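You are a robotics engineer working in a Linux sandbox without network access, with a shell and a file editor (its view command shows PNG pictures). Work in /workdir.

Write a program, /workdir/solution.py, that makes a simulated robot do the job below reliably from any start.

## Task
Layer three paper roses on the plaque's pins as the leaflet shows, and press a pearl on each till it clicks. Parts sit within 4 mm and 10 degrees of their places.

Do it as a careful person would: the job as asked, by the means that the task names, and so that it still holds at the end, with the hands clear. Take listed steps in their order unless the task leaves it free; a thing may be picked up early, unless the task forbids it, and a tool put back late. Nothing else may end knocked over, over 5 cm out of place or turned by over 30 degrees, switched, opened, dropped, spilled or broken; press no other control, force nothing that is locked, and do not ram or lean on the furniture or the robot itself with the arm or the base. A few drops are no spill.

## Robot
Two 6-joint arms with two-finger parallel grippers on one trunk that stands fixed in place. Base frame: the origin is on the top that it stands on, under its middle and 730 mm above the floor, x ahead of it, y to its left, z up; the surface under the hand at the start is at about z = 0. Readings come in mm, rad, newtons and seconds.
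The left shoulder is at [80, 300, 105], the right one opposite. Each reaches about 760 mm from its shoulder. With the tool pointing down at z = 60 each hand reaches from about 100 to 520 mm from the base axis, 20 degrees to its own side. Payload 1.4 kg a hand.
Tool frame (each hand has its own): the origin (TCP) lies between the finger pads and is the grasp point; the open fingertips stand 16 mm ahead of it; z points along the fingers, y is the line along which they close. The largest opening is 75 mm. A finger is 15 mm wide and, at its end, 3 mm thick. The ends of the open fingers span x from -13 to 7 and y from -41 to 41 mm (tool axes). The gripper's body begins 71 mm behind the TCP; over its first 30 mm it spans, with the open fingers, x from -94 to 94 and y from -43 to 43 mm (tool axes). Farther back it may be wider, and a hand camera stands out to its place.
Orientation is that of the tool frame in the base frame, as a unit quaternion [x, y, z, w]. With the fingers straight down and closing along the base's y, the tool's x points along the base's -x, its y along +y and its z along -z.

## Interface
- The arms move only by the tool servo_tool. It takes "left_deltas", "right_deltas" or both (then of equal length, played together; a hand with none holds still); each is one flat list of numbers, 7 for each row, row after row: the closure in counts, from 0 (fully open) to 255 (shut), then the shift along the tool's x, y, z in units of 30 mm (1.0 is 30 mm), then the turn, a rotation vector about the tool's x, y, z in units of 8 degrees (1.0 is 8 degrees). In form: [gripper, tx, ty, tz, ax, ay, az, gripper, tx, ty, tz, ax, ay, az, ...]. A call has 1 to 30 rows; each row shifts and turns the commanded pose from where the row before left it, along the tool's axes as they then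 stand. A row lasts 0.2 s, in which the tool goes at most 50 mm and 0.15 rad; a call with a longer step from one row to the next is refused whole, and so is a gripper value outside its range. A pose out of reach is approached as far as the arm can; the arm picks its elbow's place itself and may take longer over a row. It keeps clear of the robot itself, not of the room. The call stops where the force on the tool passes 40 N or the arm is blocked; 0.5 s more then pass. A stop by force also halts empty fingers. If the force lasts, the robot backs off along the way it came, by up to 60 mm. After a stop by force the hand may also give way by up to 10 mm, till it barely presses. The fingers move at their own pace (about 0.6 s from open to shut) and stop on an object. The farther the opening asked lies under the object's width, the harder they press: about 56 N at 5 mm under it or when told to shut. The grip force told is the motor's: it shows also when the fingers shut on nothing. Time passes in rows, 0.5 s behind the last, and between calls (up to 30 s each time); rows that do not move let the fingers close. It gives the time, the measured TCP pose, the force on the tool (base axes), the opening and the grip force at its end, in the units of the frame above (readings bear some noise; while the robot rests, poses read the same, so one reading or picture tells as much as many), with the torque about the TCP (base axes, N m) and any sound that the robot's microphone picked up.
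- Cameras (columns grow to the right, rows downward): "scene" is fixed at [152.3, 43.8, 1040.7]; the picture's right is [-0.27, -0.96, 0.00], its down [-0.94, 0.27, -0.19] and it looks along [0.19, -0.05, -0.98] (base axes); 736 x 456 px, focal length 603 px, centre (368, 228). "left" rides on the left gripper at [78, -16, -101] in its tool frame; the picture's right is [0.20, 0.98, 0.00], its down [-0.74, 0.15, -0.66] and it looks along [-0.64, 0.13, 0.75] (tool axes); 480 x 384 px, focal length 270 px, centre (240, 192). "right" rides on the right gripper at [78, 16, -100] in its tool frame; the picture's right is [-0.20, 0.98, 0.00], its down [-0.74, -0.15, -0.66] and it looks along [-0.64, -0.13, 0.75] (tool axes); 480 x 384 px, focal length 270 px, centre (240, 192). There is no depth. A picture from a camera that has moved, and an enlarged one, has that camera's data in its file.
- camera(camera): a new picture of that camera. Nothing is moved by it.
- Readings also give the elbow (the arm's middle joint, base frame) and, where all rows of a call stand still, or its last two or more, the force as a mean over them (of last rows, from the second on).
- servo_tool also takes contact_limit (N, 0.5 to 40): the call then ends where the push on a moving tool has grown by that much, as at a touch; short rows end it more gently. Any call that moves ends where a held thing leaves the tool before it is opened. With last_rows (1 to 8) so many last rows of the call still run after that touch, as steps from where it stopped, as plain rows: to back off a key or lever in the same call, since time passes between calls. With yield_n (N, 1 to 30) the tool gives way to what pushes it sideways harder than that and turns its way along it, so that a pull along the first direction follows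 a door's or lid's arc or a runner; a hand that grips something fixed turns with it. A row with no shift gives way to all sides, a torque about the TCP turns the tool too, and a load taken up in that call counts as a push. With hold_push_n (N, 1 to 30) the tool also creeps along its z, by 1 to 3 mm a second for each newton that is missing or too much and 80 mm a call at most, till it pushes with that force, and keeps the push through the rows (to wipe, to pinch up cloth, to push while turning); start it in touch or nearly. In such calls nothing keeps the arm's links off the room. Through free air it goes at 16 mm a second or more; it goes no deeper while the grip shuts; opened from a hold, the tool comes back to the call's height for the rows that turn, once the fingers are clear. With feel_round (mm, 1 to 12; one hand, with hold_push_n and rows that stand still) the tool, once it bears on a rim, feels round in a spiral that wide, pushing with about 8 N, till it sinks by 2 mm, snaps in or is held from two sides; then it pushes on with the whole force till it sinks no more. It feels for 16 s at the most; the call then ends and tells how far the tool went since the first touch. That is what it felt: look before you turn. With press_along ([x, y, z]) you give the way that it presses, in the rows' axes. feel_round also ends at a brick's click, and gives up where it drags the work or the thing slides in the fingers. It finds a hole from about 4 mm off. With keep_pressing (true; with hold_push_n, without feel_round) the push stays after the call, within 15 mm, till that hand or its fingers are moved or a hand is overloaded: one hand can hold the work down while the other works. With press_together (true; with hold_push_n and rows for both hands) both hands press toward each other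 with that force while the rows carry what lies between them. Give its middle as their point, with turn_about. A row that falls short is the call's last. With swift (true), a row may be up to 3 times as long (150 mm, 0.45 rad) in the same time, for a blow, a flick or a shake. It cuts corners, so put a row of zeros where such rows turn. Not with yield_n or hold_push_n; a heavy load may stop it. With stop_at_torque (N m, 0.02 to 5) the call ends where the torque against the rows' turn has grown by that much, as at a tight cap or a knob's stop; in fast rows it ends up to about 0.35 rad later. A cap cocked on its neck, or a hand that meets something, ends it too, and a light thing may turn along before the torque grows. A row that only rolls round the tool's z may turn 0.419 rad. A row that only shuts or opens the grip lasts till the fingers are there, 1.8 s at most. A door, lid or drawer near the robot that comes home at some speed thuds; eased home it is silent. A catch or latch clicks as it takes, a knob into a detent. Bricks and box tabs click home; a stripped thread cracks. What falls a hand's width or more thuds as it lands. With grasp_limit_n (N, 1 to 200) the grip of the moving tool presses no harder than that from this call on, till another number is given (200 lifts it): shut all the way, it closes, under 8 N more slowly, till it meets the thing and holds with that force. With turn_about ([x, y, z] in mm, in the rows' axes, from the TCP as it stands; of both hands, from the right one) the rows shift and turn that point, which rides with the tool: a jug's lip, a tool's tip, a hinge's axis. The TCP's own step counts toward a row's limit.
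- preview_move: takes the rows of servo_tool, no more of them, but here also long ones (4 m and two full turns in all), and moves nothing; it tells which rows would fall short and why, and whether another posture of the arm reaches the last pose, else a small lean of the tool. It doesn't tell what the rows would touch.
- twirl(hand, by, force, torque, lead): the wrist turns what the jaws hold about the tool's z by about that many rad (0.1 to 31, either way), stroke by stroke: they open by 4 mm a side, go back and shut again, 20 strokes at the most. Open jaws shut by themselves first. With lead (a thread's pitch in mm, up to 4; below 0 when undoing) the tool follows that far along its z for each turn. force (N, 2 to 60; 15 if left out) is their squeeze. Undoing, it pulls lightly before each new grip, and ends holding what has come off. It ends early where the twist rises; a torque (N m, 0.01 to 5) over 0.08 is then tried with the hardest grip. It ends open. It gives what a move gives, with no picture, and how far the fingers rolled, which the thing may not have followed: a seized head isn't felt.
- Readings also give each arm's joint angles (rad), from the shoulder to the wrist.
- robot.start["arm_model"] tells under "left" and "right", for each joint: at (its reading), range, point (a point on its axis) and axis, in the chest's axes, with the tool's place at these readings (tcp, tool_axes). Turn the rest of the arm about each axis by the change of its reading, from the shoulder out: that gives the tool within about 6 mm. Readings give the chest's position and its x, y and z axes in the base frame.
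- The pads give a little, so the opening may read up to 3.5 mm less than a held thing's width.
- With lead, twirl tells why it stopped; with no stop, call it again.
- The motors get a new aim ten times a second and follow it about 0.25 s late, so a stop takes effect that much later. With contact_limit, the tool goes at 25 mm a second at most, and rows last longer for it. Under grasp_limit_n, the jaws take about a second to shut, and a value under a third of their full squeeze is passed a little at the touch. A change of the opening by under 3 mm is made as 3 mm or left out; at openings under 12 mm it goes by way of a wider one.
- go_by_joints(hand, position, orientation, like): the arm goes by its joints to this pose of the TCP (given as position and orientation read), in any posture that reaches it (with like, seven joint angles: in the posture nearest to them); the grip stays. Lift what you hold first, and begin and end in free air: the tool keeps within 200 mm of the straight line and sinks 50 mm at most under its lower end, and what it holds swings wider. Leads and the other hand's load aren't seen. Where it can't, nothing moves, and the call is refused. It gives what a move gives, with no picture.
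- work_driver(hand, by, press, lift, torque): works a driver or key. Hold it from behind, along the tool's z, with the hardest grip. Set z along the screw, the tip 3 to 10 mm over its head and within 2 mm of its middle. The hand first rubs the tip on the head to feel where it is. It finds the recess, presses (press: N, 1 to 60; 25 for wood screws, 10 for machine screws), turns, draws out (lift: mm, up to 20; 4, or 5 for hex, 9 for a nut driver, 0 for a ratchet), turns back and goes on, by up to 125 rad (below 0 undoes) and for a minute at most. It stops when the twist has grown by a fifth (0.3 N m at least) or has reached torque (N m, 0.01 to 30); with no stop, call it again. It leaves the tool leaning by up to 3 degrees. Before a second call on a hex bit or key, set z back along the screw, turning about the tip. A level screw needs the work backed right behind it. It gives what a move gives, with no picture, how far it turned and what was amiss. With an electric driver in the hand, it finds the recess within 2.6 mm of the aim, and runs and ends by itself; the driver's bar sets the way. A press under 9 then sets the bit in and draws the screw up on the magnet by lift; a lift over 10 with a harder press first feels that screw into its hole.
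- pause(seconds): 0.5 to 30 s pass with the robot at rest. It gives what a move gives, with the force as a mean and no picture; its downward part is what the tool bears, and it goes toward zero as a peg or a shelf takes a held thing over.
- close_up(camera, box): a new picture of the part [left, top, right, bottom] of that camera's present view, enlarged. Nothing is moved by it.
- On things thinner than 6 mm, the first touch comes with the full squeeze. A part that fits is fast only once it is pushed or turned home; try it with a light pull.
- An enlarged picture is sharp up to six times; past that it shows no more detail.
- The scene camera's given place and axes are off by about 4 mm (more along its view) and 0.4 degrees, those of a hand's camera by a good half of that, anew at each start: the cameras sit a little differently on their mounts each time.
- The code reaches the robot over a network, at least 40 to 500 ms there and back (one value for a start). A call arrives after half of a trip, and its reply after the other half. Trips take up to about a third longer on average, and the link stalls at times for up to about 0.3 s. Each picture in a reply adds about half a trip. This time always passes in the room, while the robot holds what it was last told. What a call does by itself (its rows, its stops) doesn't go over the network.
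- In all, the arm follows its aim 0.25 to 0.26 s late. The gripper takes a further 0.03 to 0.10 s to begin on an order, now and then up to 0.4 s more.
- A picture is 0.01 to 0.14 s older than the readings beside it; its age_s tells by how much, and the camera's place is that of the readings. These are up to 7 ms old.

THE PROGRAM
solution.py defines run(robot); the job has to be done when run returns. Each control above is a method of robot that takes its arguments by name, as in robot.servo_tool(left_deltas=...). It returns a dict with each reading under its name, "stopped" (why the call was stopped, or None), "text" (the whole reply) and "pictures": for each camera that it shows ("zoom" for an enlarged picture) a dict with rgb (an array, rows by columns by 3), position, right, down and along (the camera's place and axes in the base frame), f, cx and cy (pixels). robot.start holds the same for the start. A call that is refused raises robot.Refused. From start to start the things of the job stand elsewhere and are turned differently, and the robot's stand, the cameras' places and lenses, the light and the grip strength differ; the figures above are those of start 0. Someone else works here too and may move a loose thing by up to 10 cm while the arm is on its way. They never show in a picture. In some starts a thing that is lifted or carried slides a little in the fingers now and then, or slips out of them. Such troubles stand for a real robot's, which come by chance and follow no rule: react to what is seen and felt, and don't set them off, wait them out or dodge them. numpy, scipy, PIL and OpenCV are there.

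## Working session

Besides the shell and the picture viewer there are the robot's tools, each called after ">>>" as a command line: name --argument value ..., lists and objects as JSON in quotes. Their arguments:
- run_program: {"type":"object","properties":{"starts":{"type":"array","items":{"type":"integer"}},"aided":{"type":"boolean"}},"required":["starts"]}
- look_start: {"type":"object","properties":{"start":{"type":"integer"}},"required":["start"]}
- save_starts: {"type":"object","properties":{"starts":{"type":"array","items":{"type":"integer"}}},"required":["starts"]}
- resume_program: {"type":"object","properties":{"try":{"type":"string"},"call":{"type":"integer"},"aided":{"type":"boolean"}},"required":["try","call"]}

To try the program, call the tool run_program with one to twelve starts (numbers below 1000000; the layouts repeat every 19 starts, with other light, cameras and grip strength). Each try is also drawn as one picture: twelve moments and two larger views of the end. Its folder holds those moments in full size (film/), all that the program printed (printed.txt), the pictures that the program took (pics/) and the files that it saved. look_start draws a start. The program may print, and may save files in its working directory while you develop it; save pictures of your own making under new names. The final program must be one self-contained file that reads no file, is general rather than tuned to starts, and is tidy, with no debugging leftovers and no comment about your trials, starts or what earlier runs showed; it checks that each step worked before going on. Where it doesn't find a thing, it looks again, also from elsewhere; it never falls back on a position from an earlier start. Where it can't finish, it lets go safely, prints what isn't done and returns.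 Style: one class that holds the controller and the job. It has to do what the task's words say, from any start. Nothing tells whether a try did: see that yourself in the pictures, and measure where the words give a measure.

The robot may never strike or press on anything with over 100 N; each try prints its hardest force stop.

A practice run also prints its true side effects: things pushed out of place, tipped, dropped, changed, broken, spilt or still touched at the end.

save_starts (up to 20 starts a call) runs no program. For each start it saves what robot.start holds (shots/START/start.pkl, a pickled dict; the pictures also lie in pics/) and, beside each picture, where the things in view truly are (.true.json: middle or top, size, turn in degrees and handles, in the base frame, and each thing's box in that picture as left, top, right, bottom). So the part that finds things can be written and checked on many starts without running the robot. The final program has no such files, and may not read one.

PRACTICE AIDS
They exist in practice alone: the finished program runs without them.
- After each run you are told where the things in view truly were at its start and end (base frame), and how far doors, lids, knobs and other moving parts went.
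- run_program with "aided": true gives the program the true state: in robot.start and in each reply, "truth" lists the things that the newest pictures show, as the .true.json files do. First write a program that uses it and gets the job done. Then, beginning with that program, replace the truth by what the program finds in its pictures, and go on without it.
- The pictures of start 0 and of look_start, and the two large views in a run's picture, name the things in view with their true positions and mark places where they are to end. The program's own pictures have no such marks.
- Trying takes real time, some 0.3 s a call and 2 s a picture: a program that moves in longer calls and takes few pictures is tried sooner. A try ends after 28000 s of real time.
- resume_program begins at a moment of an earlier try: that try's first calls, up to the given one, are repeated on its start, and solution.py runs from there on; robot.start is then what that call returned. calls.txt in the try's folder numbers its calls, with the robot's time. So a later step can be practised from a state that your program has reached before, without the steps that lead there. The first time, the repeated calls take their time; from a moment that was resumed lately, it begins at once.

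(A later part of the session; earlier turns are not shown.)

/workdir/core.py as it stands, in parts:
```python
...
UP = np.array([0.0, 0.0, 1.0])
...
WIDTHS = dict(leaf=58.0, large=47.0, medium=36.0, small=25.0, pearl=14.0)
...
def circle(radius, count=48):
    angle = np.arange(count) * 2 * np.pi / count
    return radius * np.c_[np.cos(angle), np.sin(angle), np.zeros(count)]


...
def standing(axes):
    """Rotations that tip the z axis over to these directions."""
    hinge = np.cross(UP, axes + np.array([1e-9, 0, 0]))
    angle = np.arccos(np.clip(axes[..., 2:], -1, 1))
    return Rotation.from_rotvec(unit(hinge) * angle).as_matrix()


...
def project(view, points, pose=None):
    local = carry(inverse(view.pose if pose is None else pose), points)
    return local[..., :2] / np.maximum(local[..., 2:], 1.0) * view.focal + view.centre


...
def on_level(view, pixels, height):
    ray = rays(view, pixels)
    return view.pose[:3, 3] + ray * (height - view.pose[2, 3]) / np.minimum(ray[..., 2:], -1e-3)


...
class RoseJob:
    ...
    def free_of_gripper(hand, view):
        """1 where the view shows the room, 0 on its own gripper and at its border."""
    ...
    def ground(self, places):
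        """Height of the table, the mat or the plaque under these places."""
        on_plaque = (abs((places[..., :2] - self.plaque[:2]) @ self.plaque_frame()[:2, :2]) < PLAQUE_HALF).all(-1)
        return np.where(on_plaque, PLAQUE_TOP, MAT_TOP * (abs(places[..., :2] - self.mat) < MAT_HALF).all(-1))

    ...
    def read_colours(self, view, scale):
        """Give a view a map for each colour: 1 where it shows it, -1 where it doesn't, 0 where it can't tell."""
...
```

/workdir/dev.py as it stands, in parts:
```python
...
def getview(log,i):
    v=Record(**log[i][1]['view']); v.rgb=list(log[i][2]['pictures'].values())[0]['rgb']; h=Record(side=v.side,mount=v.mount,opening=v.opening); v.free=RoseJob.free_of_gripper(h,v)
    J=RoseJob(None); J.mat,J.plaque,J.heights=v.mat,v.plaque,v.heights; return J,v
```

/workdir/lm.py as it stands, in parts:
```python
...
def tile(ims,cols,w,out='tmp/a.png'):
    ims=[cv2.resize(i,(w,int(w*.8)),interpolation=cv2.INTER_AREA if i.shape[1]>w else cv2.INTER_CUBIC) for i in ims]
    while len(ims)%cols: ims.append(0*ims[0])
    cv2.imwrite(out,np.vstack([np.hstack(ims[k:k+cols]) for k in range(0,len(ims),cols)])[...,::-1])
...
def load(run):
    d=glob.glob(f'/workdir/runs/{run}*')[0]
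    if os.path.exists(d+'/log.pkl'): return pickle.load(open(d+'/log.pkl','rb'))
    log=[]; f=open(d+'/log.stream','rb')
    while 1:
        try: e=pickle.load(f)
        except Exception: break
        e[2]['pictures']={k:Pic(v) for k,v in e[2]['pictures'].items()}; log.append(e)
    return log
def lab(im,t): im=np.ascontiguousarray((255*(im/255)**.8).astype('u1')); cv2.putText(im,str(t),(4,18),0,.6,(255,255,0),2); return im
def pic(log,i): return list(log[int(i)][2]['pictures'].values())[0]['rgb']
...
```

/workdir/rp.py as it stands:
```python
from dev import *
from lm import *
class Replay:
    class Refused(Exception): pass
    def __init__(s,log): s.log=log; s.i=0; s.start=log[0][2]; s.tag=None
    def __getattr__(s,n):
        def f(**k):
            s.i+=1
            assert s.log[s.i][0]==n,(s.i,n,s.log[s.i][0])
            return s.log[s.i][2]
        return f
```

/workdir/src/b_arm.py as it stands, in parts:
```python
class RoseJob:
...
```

View /workdir/tmp/a.png

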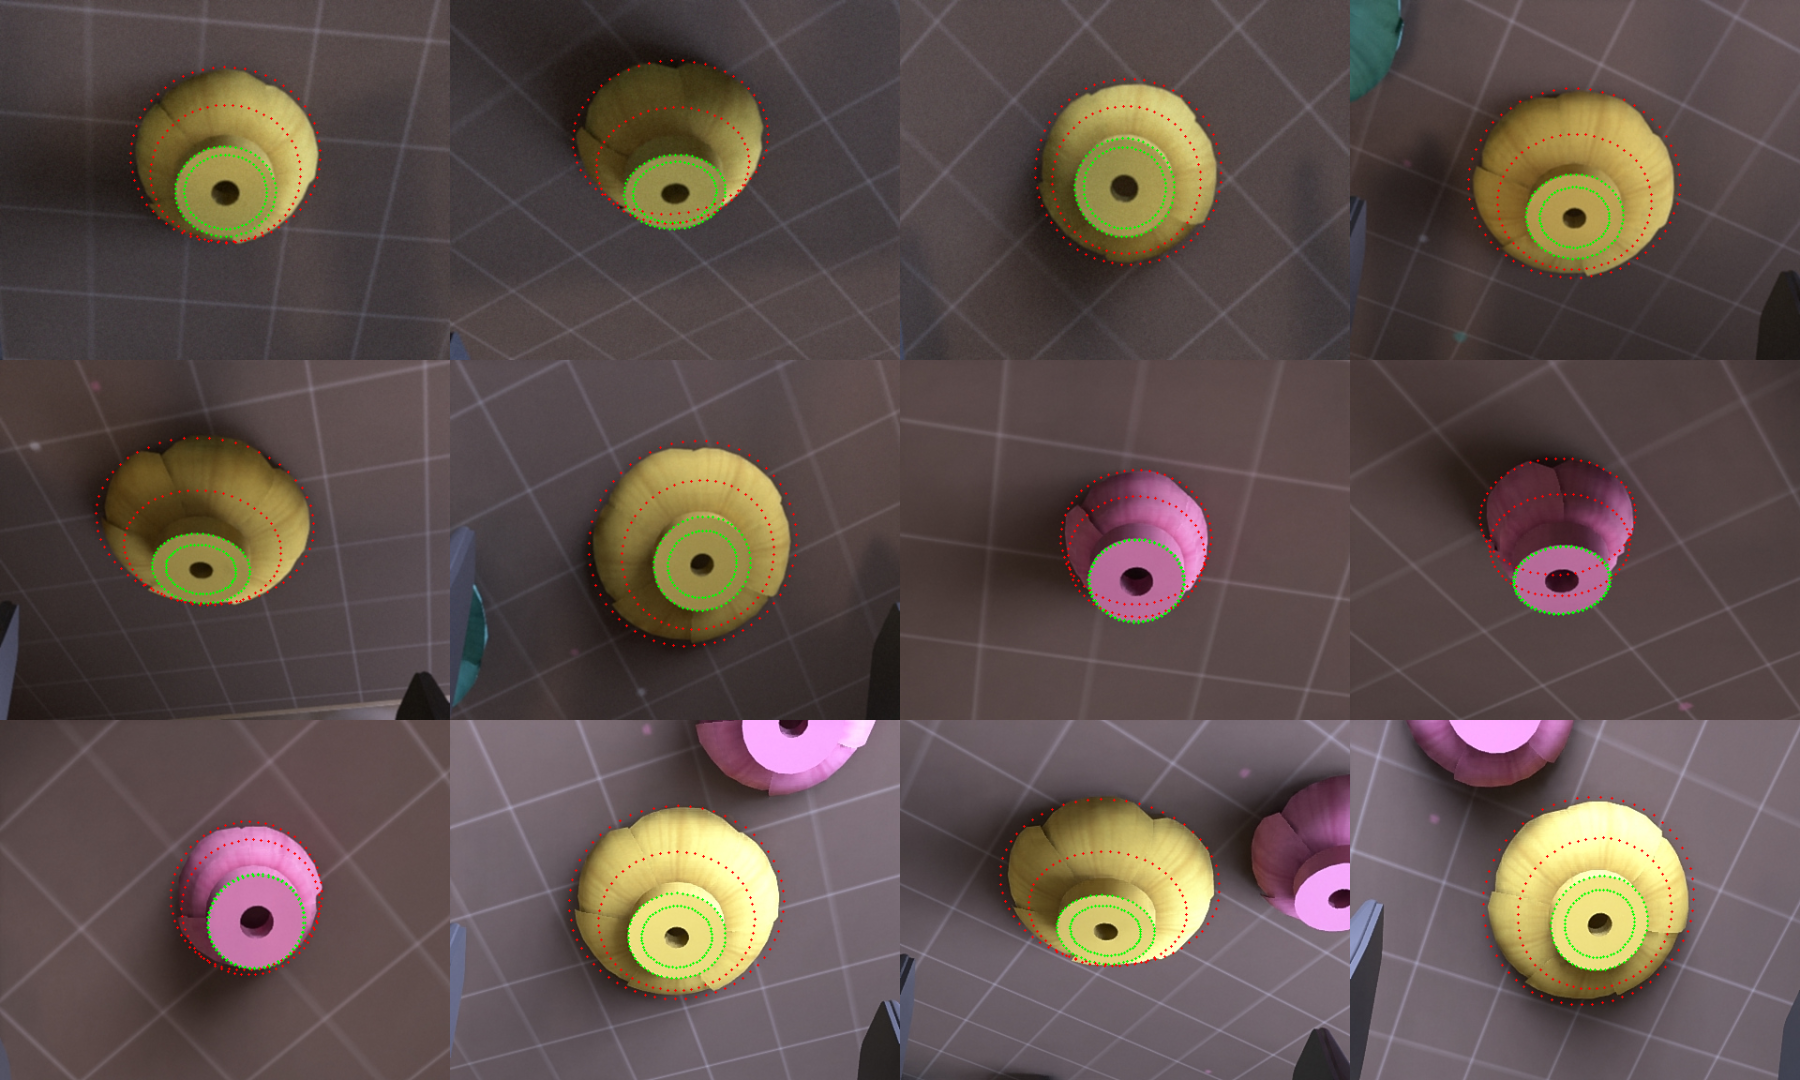

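```bash
cd /workdir && awk -F'[][ ]+' '$2>=500 && $2<=620' runs/018_start11/out.txt | cut -c1-220; cat > t54.py <<'E'
from rp import *
log=load('018_start11'); ims=[]
for i in range(520,600):
    n,kw,r=log[i]
    if n=='close_up': ims.append(lab(pic(log,i),f"{i} {kw['view']['why']}"))
tile(ims[:24],6,300)
E
python t54.py
```

```text
[505   771]   check (array([0.  , 0.02]), np.float64(2.9337634612908907)) base-pin [ 0.35 -0.04 -6.25] axis [ 1.62 -0.47] open 23.9
[510   777]   seated True (0.25, np.float64(3.181145122122655))
[510   777] ===== small 1
[510   777] plan small yellow [559.7 232.8   9.7] tilt 62 az -7 n1 q[0.99 0.92 0.   0.  ] | left head -0 (bear -7 r 492) lean 28 end 36 crowd 0.7 0.2s
[514   783]   inspect False small yellow [560.7 232.2   9.9] tilt 50 az 5 n2 q[1.   0.88 0.   0.  ]
[514   783]   pick False opening 39.1
[514   783] plan small yellow [560.7 232.2   9.9] tilt 50 az 5 n2 q[1.   0.88 0.   0.  ] | left head -0 (bear -7 r 493) lean 28 end 36 crowd 0.9 0.2s
[518   787]   inspect True small yellow [560.9 231.2   9.9] tilt 49 az 7 n3 q[0.99 0.9  0.   0.  ]
[522   797]   pick True opening 24.2
[522   797]   put_down
[531   811]    found small yellow [363.  273.5  16. ] tilt 0 az 0 n1 q[0.99 0.81 0.03 0.  ]
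[531   811]   put at [362.08 275.69  18.36]
[531   811] plan small yellow [363.  273.5  16. ] tilt 0 az 0 n1 q[0.99 0.81 0.03 0.  ] | left head -0 (bear -4 r 293) lean 0 end None crowd 0.0 0.2s
[536   820]    unnamed ['small', 'pearl'] yellow [360. 273.  16.]
[536   820]   inspect False small yellow [359.5 272.4  19.5] tilt 73 az 62 n1 q[0.99 0.72 0.03 0.  ]
[536   820]   pick False opening 39.1
[540   825]    found small yellow [359.  273.6  18.8] tilt 59 az -5 n1 q[0.8 0.9 0.  0. ]
[540   825] plan small yellow [359.  273.6  18.8] tilt 59 az -5 n1 q[0.8 0.9 0.  0. ] | left head -0 (bear -4 r 289) lean -22 end 36 crowd 0.0 0.2s
[544   832]   inspect False small yellow [358.6 273.8  18.8] tilt 62 az -16 n1 q[0.99 0.8  0.   0.  ]
[544   832]   pick False opening 39.1
[544   832] plan small yellow [358.6 273.8  18.8] tilt 62 az -16 n1 q[0.99 0.8  0.   0.  ] | left head -20 (bear -4 r 288) lean -22 end 36 crowd 0.0 0.2s
[549   838]    unnamed ['medium', 'small', 'pearl'] yellow [360. 273.  16.]
[549   838]   inspect False small yellow [360.9 274.9  19.2] tilt 69 az -133 n1 q[0.99 0.7  0.   0.  ]
[549   838]   pick False opening 39.1
[553   844]    found small yellow [358.2 274.5  18.8] tilt 56 az -5 n1 q[0.91 0.78 0.   0.  ]
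[553   844] plan small yellow [358.2 274.5  18.8] tilt 56 az -5 n1 q[0.91 0.78 0.   0.  ] | left head -0 (bear -3 r 288) lean -22 end 32 crowd 0.0 0.2s
[557   852]   inspect False small yellow [358.9 274.1  18.7] tilt 62 az -7 n1 q[0.98 0.8  0.   0.  ]
[557   852]   pick False opening 39.1
[557   852] plan small yellow [358.9 274.1  18.7] tilt 62 az -7 n1 q[0.98 0.8  0.   0.  ] | left head -10 (bear -3 r 289) lean -22 end 36 crowd 0.0 0.2s
[561   856]   inspect False small yellow [361.3 274.7  19. ] tilt 67 az -122 n1 q[0.91 0.79 0.   0.  ]
[561   856]   pick False opening 39.1
[561   856] plan small yellow [361.3 274.7  19. ] tilt 67 az -122 n1 q[0.91 0.79 0.   0.  ] | left head 50 (bear -3 r 291) lean 20 end -36 crowd 0.7 0.3s
[565   863]   inspect False small yellow [358.2 274.6  18.9] tilt 56 az -7 n2 q[0.99 0.87 0.   0.  ]
[565   863]   pick False opening 39.1
[565   863] plan small yellow [358.2 274.6  18.9] tilt 56 az -7 n2 q[0.99 0.87 0.   0.  ] | left head -10 (bear -3 r 288) lean -22 end 32 crowd 0.0 0.2s
[570   870]    found small yellow [358.5 274.9  18.8] tilt 60 az -13 n1 q[0.87 0.89 0.   0.  ]
[570   870]   inspect False small yellow [358.3 274.1  18.9] tilt 57 az -13 n1 q[0.99 0.77 0.   0.  ]
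[570   870]   pick False opening 39.1
[570   870] plan small yellow [358.5 274.9  18.8] tilt 60 az -13 n1 q[0.87 0.89 0.   0.  ] | left head -20 (bear -3 r 288) lean -22 end 36 crowd 0.0 0.2s
[574   875]   inspect True small yellow [358.8 274.5  18.8] tilt 63 az -10 n2 q[0.86 0.9  0.   0.  ]
[577   884]   pick True opening 24.6
[577   884]   put_down
[585   896]    found small yellow [360.3 273.7  16. ] tilt 0 az 0 n1 q[0.99 0.94 0.03 0.  ]
[585   896]   put at [362.69 275.01  18.21]
[585   896] plan small yellow [360.3 273.7  16. ] tilt 0 az 0 n1 q[0.99 0.94 0.03 0.  ] | left head -30 (bear -4 r 290) lean 4 end None crowd 0.0 0.2s
[589   904]   inspect True small yellow [359.3 273.1  16. ] tilt 0 az 0 n2 q[0.99 0.94 0.   0.  ]
[591   911]   pick True opening 24.2
[593   911]   hold [-0.06  0.25 20.75] tilt [-3.83 -0.09] clarity 2.84
[596   916]   check (array([ 0.01, -0.09]), np.float64(2.5389497389843796)) base-pin [-1.24 -0.14  5.36] axis [-0.08 -0.6 ] open 24.2
[601   922]   lined 3 calls [ 0.39 -0.29  4.16] plaque [339.79  90.13   0.02]
[608   930]   check (array([-0.02,  0.  ]), np.float64(3.287220342819082)) base-pin [ 0.09  0.01 -9.28] axis [ 1.07 -1.91] open 24.2
[613   935]   seated True (0.5, np.float64(3.0111491935549517))
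[613   935] ===== small 2
[613   935] plan small teal [ 401.8 -126.9   16. ] tilt 0 az 0 n1 q[0.98 0.93 0.   0.  ] | right head 30 (bear 29 r 379) lean 4 end None crowd 0.0 0.4s
[618   949]   inspect True small teal [ 401.7 -126.3   16. ] tilt 0 az 0 n2 q[0.99 0.92 0.   0.  ]
```

View /workdir/tmp/a.png

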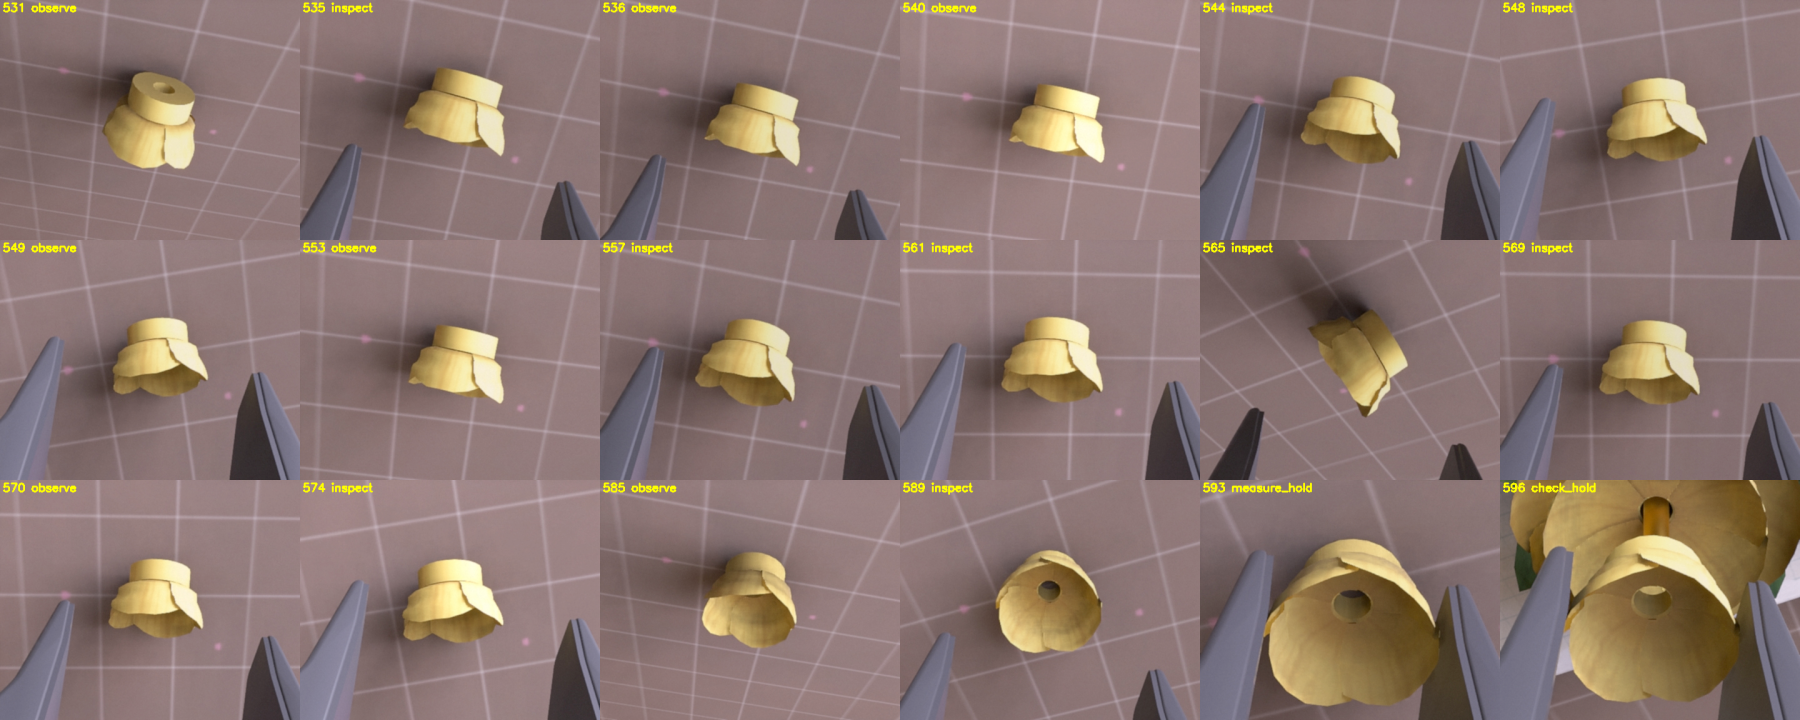

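```bash
cd /workdir && cat > t55.py <<'E'
# dataset of layer views: upright (from run 018 inspect/observe), inverted, side
from rp import *
import re
data=[]
for run,i,kind,(mat,plq),vs in pickle.load(open('tmp/down.pkl','rb')):
    col={'107':'yellow','136':'yellow','101':'pink','132':'yellow','186':'teal','221':'pink','251':'yellow'}[str(i)]
    for v in vs:
        v.slopes=None; data.append(dict(run=run,i=i,kind=kind,colour=col,state='down',view=v,centre=v.point))
log=load('018_start11')
for i in (531,535,540,544,548,553,557,565,569,574):
    J,v=getview(log,i); data.append(dict(run='018_start11',i=i,kind='small',colour='yellow',state='side',view=v,centre=v.point))
for st in (1,2,4,5,6,7,9,10):
    run=f'018_start{st}/'; log=load(run[:-1]+'' ) if st!=1 else None
    if log is None:
        import lm
        g=glob.glob; glob.glob=lambda p:['/workdir/runs/018_start1']; log=load('x'); glob.glob=g
    if st==9:
        g=glob.glob; glob.glob=lambda p:['/workdir/runs/018_start9']; log=load('x'); glob.glob=g
    k=0
    for l in open(f'runs/{run}out.txt'):
        m=re.match(r'\[ *(\d+) +\d+\] +(inspect True|found) (\w+) (\w+) \[([^\]]*)\] tilt (\d+)',l)
        if m and m.group(3)!='pearl':
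            i=int(m.group(1)); k+=1
            if log[i][0]!='close_up' or (k%2 and m.group(6)=='0'): continue
            J,v=getview(log,i); data.append(dict(run=run[:-1],i=i,kind=m.group(3),colour=m.group(4),state='up' if m.group(6)=='0' else 'tilt'+m.group(6),view=v,centre=np.array(m.group(5).split(),float)))
for d in data:
    v=d['view']; v.jpg=cv2.imencode('.png',v.rgb)[1]; v.rgb=None; v.free=None
pickle.dump(data,open('tmp/layers.pkl','wb'))
import collections; print(collections.Counter((d['kind'],d['state']) for d in data))
print([(d['run'],d['i'],d['kind'],d['state']) for d in data if d['state'].startswith('tilt')])
E
python t55.py
sed -i "s|d=glob.glob(f'/workdir/runs/{run}\*')\[0\]|d=sorted(glob.glob(f'/workdir/runs/{run}*'),key=len)[0]|" lm.py; grep sorted lm.py
```

```text
Counter({('large', 'up'): 32, ('small', 'up'): 31, ('medium', 'up'): 26, ('leaf', 'up'): 25, ('medium', 'down'): 12, ('small', 'side'): 10, ('large', 'down'): 8, ('small', 'down'): 8, ('medium', 'tilt51'): 2, ('large', 'tilt41'): 1, ('large', 'tilt6'): 1, ('large', 'tilt7'): 1, ('large', 'tilt38'): 1, ('large', 'tilt17'): 1, ('small', 'tilt24'): 1, ('small', 'tilt80'): 1, ('small', 'tilt17'): 1, ('medium', 'tilt47'): 1, ('large', 'tilt9'): 1, ('leaf', 'tilt2'): 1, ('leaf', 'tilt4'): 1, ('large', 'tilt35'): 1, ('large', 'tilt179'): 1, ('medium', 'tilt36'): 1, ('small', 'tilt15'): 1, ('small', 'tilt21'): 1, ('small', 'tilt26'): 1, ('small', 'tilt19'): 1, ('large', 'tilt51'): 1, ('small', 'tilt88'): 1, ('large', 'tilt40'): 1})
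[('018_start2', 50, 'large', 'tilt41'), ('018_start2', 69, 'large', 'tilt6'), ('018_start2', 188, 'large', 'tilt7'), ('018_start2', 242, 'large', 'tilt38'), ('018_start2', 253, 'large', 'tilt17'), ('018_start2', 462, 'small', 'tilt24'), ('018_start4', 54, 'small', 'tilt80'), ('018_start4', 477, 'small', 'tilt17'), ('018_start5', 48, 'medium', 'tilt47'), ('018_start5', 374, 'medium', 'tilt51'), ('018_start6', 32, 'large', 'tilt9'), ('018_start6', 37, 'leaf', 'tilt2'), ('018_start6', 80, 'leaf', 'tilt4'), ('018_start6', 341, 'large', 'tilt35'), ('018_start6', 356, 'large', 'tilt179'), ('018_start7', 52, 'medium', 'tilt36'), ('018_start7', 69, 'small', 'tilt15'), ('018_start7', 495, 'medium', 'tilt51'), ('018_start7', 664, 'small', 'tilt21'), ('018_start7', 677, 'small', 'tilt26'), ('018_start7', 681, 'small', 'tilt19'), ('018_start9', 34, 'large', 'tilt51'), ('018_start9', 56, 'small', 'tilt88'), ('018_start9', 225, 'large', 'tilt40')]
    d=sorted(glob.glob(f'/workdir/runs/{run}*'),key=len)[0]
```

```bash
cd /workdir && cat > ld.py <<'E'
from rp import *
def layers():
    data=pickle.load(open('tmp/layers.pkl','rb'))
    for d in data:
        v=d['view']; v.rgb=cv2.imdecode(v.jpg,1); h=Record(side=v.side,mount=v.mount,opening=v.opening); v.free=RoseJob.free_of_gripper(h,v)
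        J=RoseJob(None); J.mat,J.plaque,J.heights=v.mat,v.plaque,v.heights; d['J']=J
        yield d
E
python - <<'E'
from ld import *
ims=[lab(d['view'].rgb,f"{d['run'][9:]} {d['i']} {d['state']} {d['centre'].round()}") for d in layers() if d['state'].startswith('tilt')]
tile(ims,6,320)
E
```

```text
(no output)
```

View /workdir/tmp/a.png

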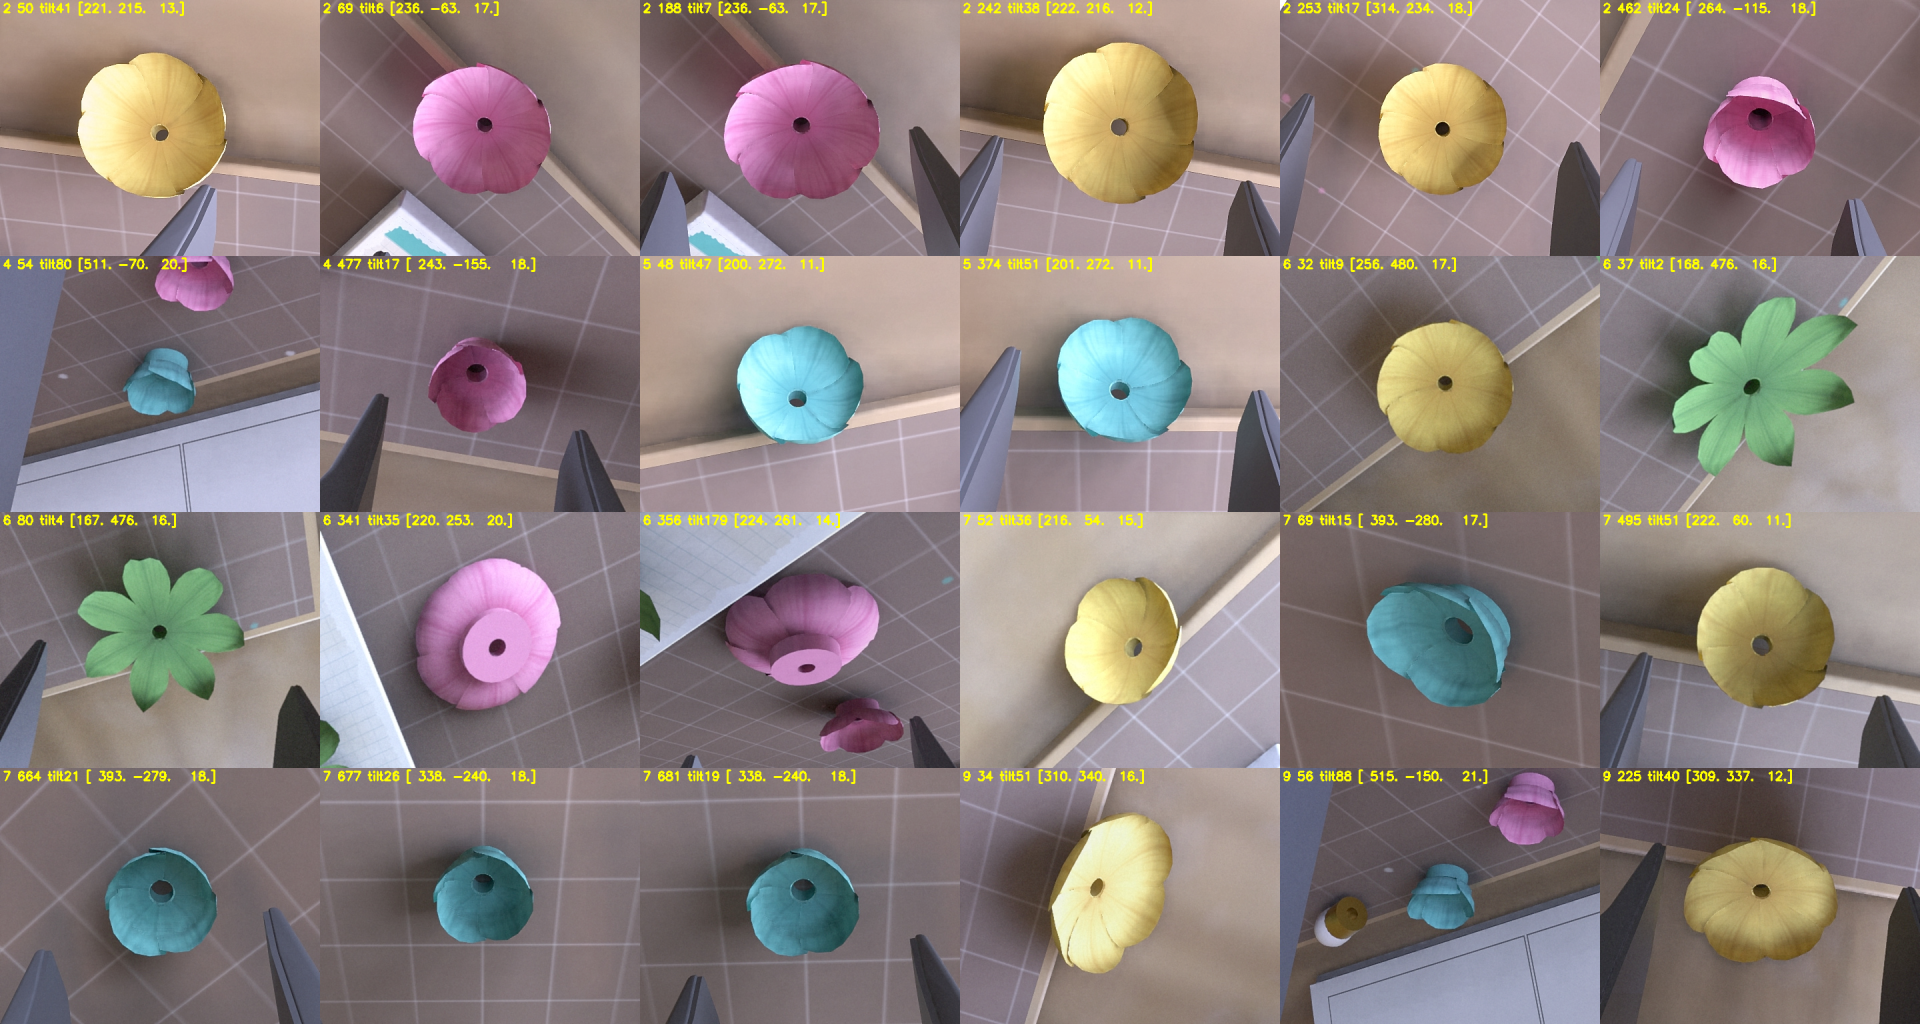

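```bash
cd /workdir && cat > t56.py <<'E'
# fit the profiles
from ld import *
import core
from scipy.optimize import minimize
D=[d for d in layers() if d['state'] in('up','down','side')]
for d in D:
    v=d['view']; d['J'].read_colours(v,v.scale); v.maps={d['colour']:cv2.GaussianBlur(v.maps[d['colour']],(0,0),1.5),'hole':v.maps['hole']}; v.slopes=None; v.rgb=None;v.free=None
def sil(v,colour,prof,c,a):
    R=standing(a); m=np.zeros(v.maps[colour].shape,np.uint8)
    rings=[project(v,c+(circle(r,32)+(h-7)*UP)@R.T) for r,h in prof]
    for p,q in zip(rings,rings[1:]): cv2.fillConvexPoly(m,cv2.convexHull((np.vstack([p,q])*16).astype(np.int32)),1,shift=4)
    return v.maps[colour][m>0].sum()/v.scale**2
for kind,hub,p0 in(('small',7.5,(10.2,7.5,11.9,13)),('medium',9,(14,7.5,17.6,12.8)),('large',10.5,(17,7,23.3,12))):
    S=[d for d in D if d['kind']==kind]; S=[d for d in S if d['state']!='up']+[d for d in S if d['state']=='up'][:16]
    for d in S:
        d['x']=np.r_[d['centre'][:2],0.0]
        if d['state']=='down':
            v=d['view']; ys,xs=np.nonzero(cv2.erode((v.maps[d['colour']]>0).astype('u1'),np.ones((5,5)))); k=np.hypot(xs-240,ys-192)<WIDTHS[kind]/2*v.scale*1.3; d['x'][:2]=on_level(v,(xs[k].mean(),ys[k].mean()),14)[:2]
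    def f(d,x,p):
        prof=((hub,0),(hub,4.5),p[:2],p[2:4]); g=d['J'].ground(x)
        if d['state']=='side': t=rad(p[4]); a=np.array([np.sin(t)*np.cos(x[2]/10),np.sin(t)*np.sin(x[2]/10),np.cos(t)]); z=g+hub*np.sin(t)+7*np.cos(t)
        else: a=UP if d['state']=='up' else -UP; z=g+7
        return sil(d['view'],d['colour'],prof,np.r_[x[:2],z],a)
    p=np.r_[p0,61.]
    for it in range(3):
        for d in S: d['x']=minimize(lambda x:-f(d,x,p),d['x'],method='Nelder-Mead',options=dict(initial_simplex=d['x']+np.vstack([np.zeros(3),np.eye(3)*1.5]),maxfev=60)).x
        r=minimize(lambda p:-sum(f(d,d['x'],p) for d in S),p,method='Nelder-Mead',options=dict(initial_simplex=p+np.vstack([np.zeros(5),np.diag([1,1,1,1,6.])]),maxfev=120)); p=r.x
        print(kind,p,r.fun/len(S))
E
time python t56.py
```

```text
small [10.19  7.49 11.76 13.35 61.01] -378.6832999103851
small [10.19  7.49 11.76 13.35 61.01] -379.3192291557156
small [10.19  7.49 11.76 13.35 61.01] -379.3476848311788
medium [14.68  7.19 17.38 13.2  67.68] -885.3047538711965
medium [14.68  7.2  17.38 13.2  69.17] -886.6220863111574
medium [14.68  7.2  17.38 13.2  69.17] -886.7137589424632
large [17.81  7.78 23.12 11.89 56.84] -1481.7320702722363
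large [19.3   6.89 23.12 11.89 57.36] -1484.9182548146807
large [20.08  7.18 23.12 11.89 60.43] -1486.386642038409
real	0m36.713s
user	0m33.515s
sys	0m1.575s
```

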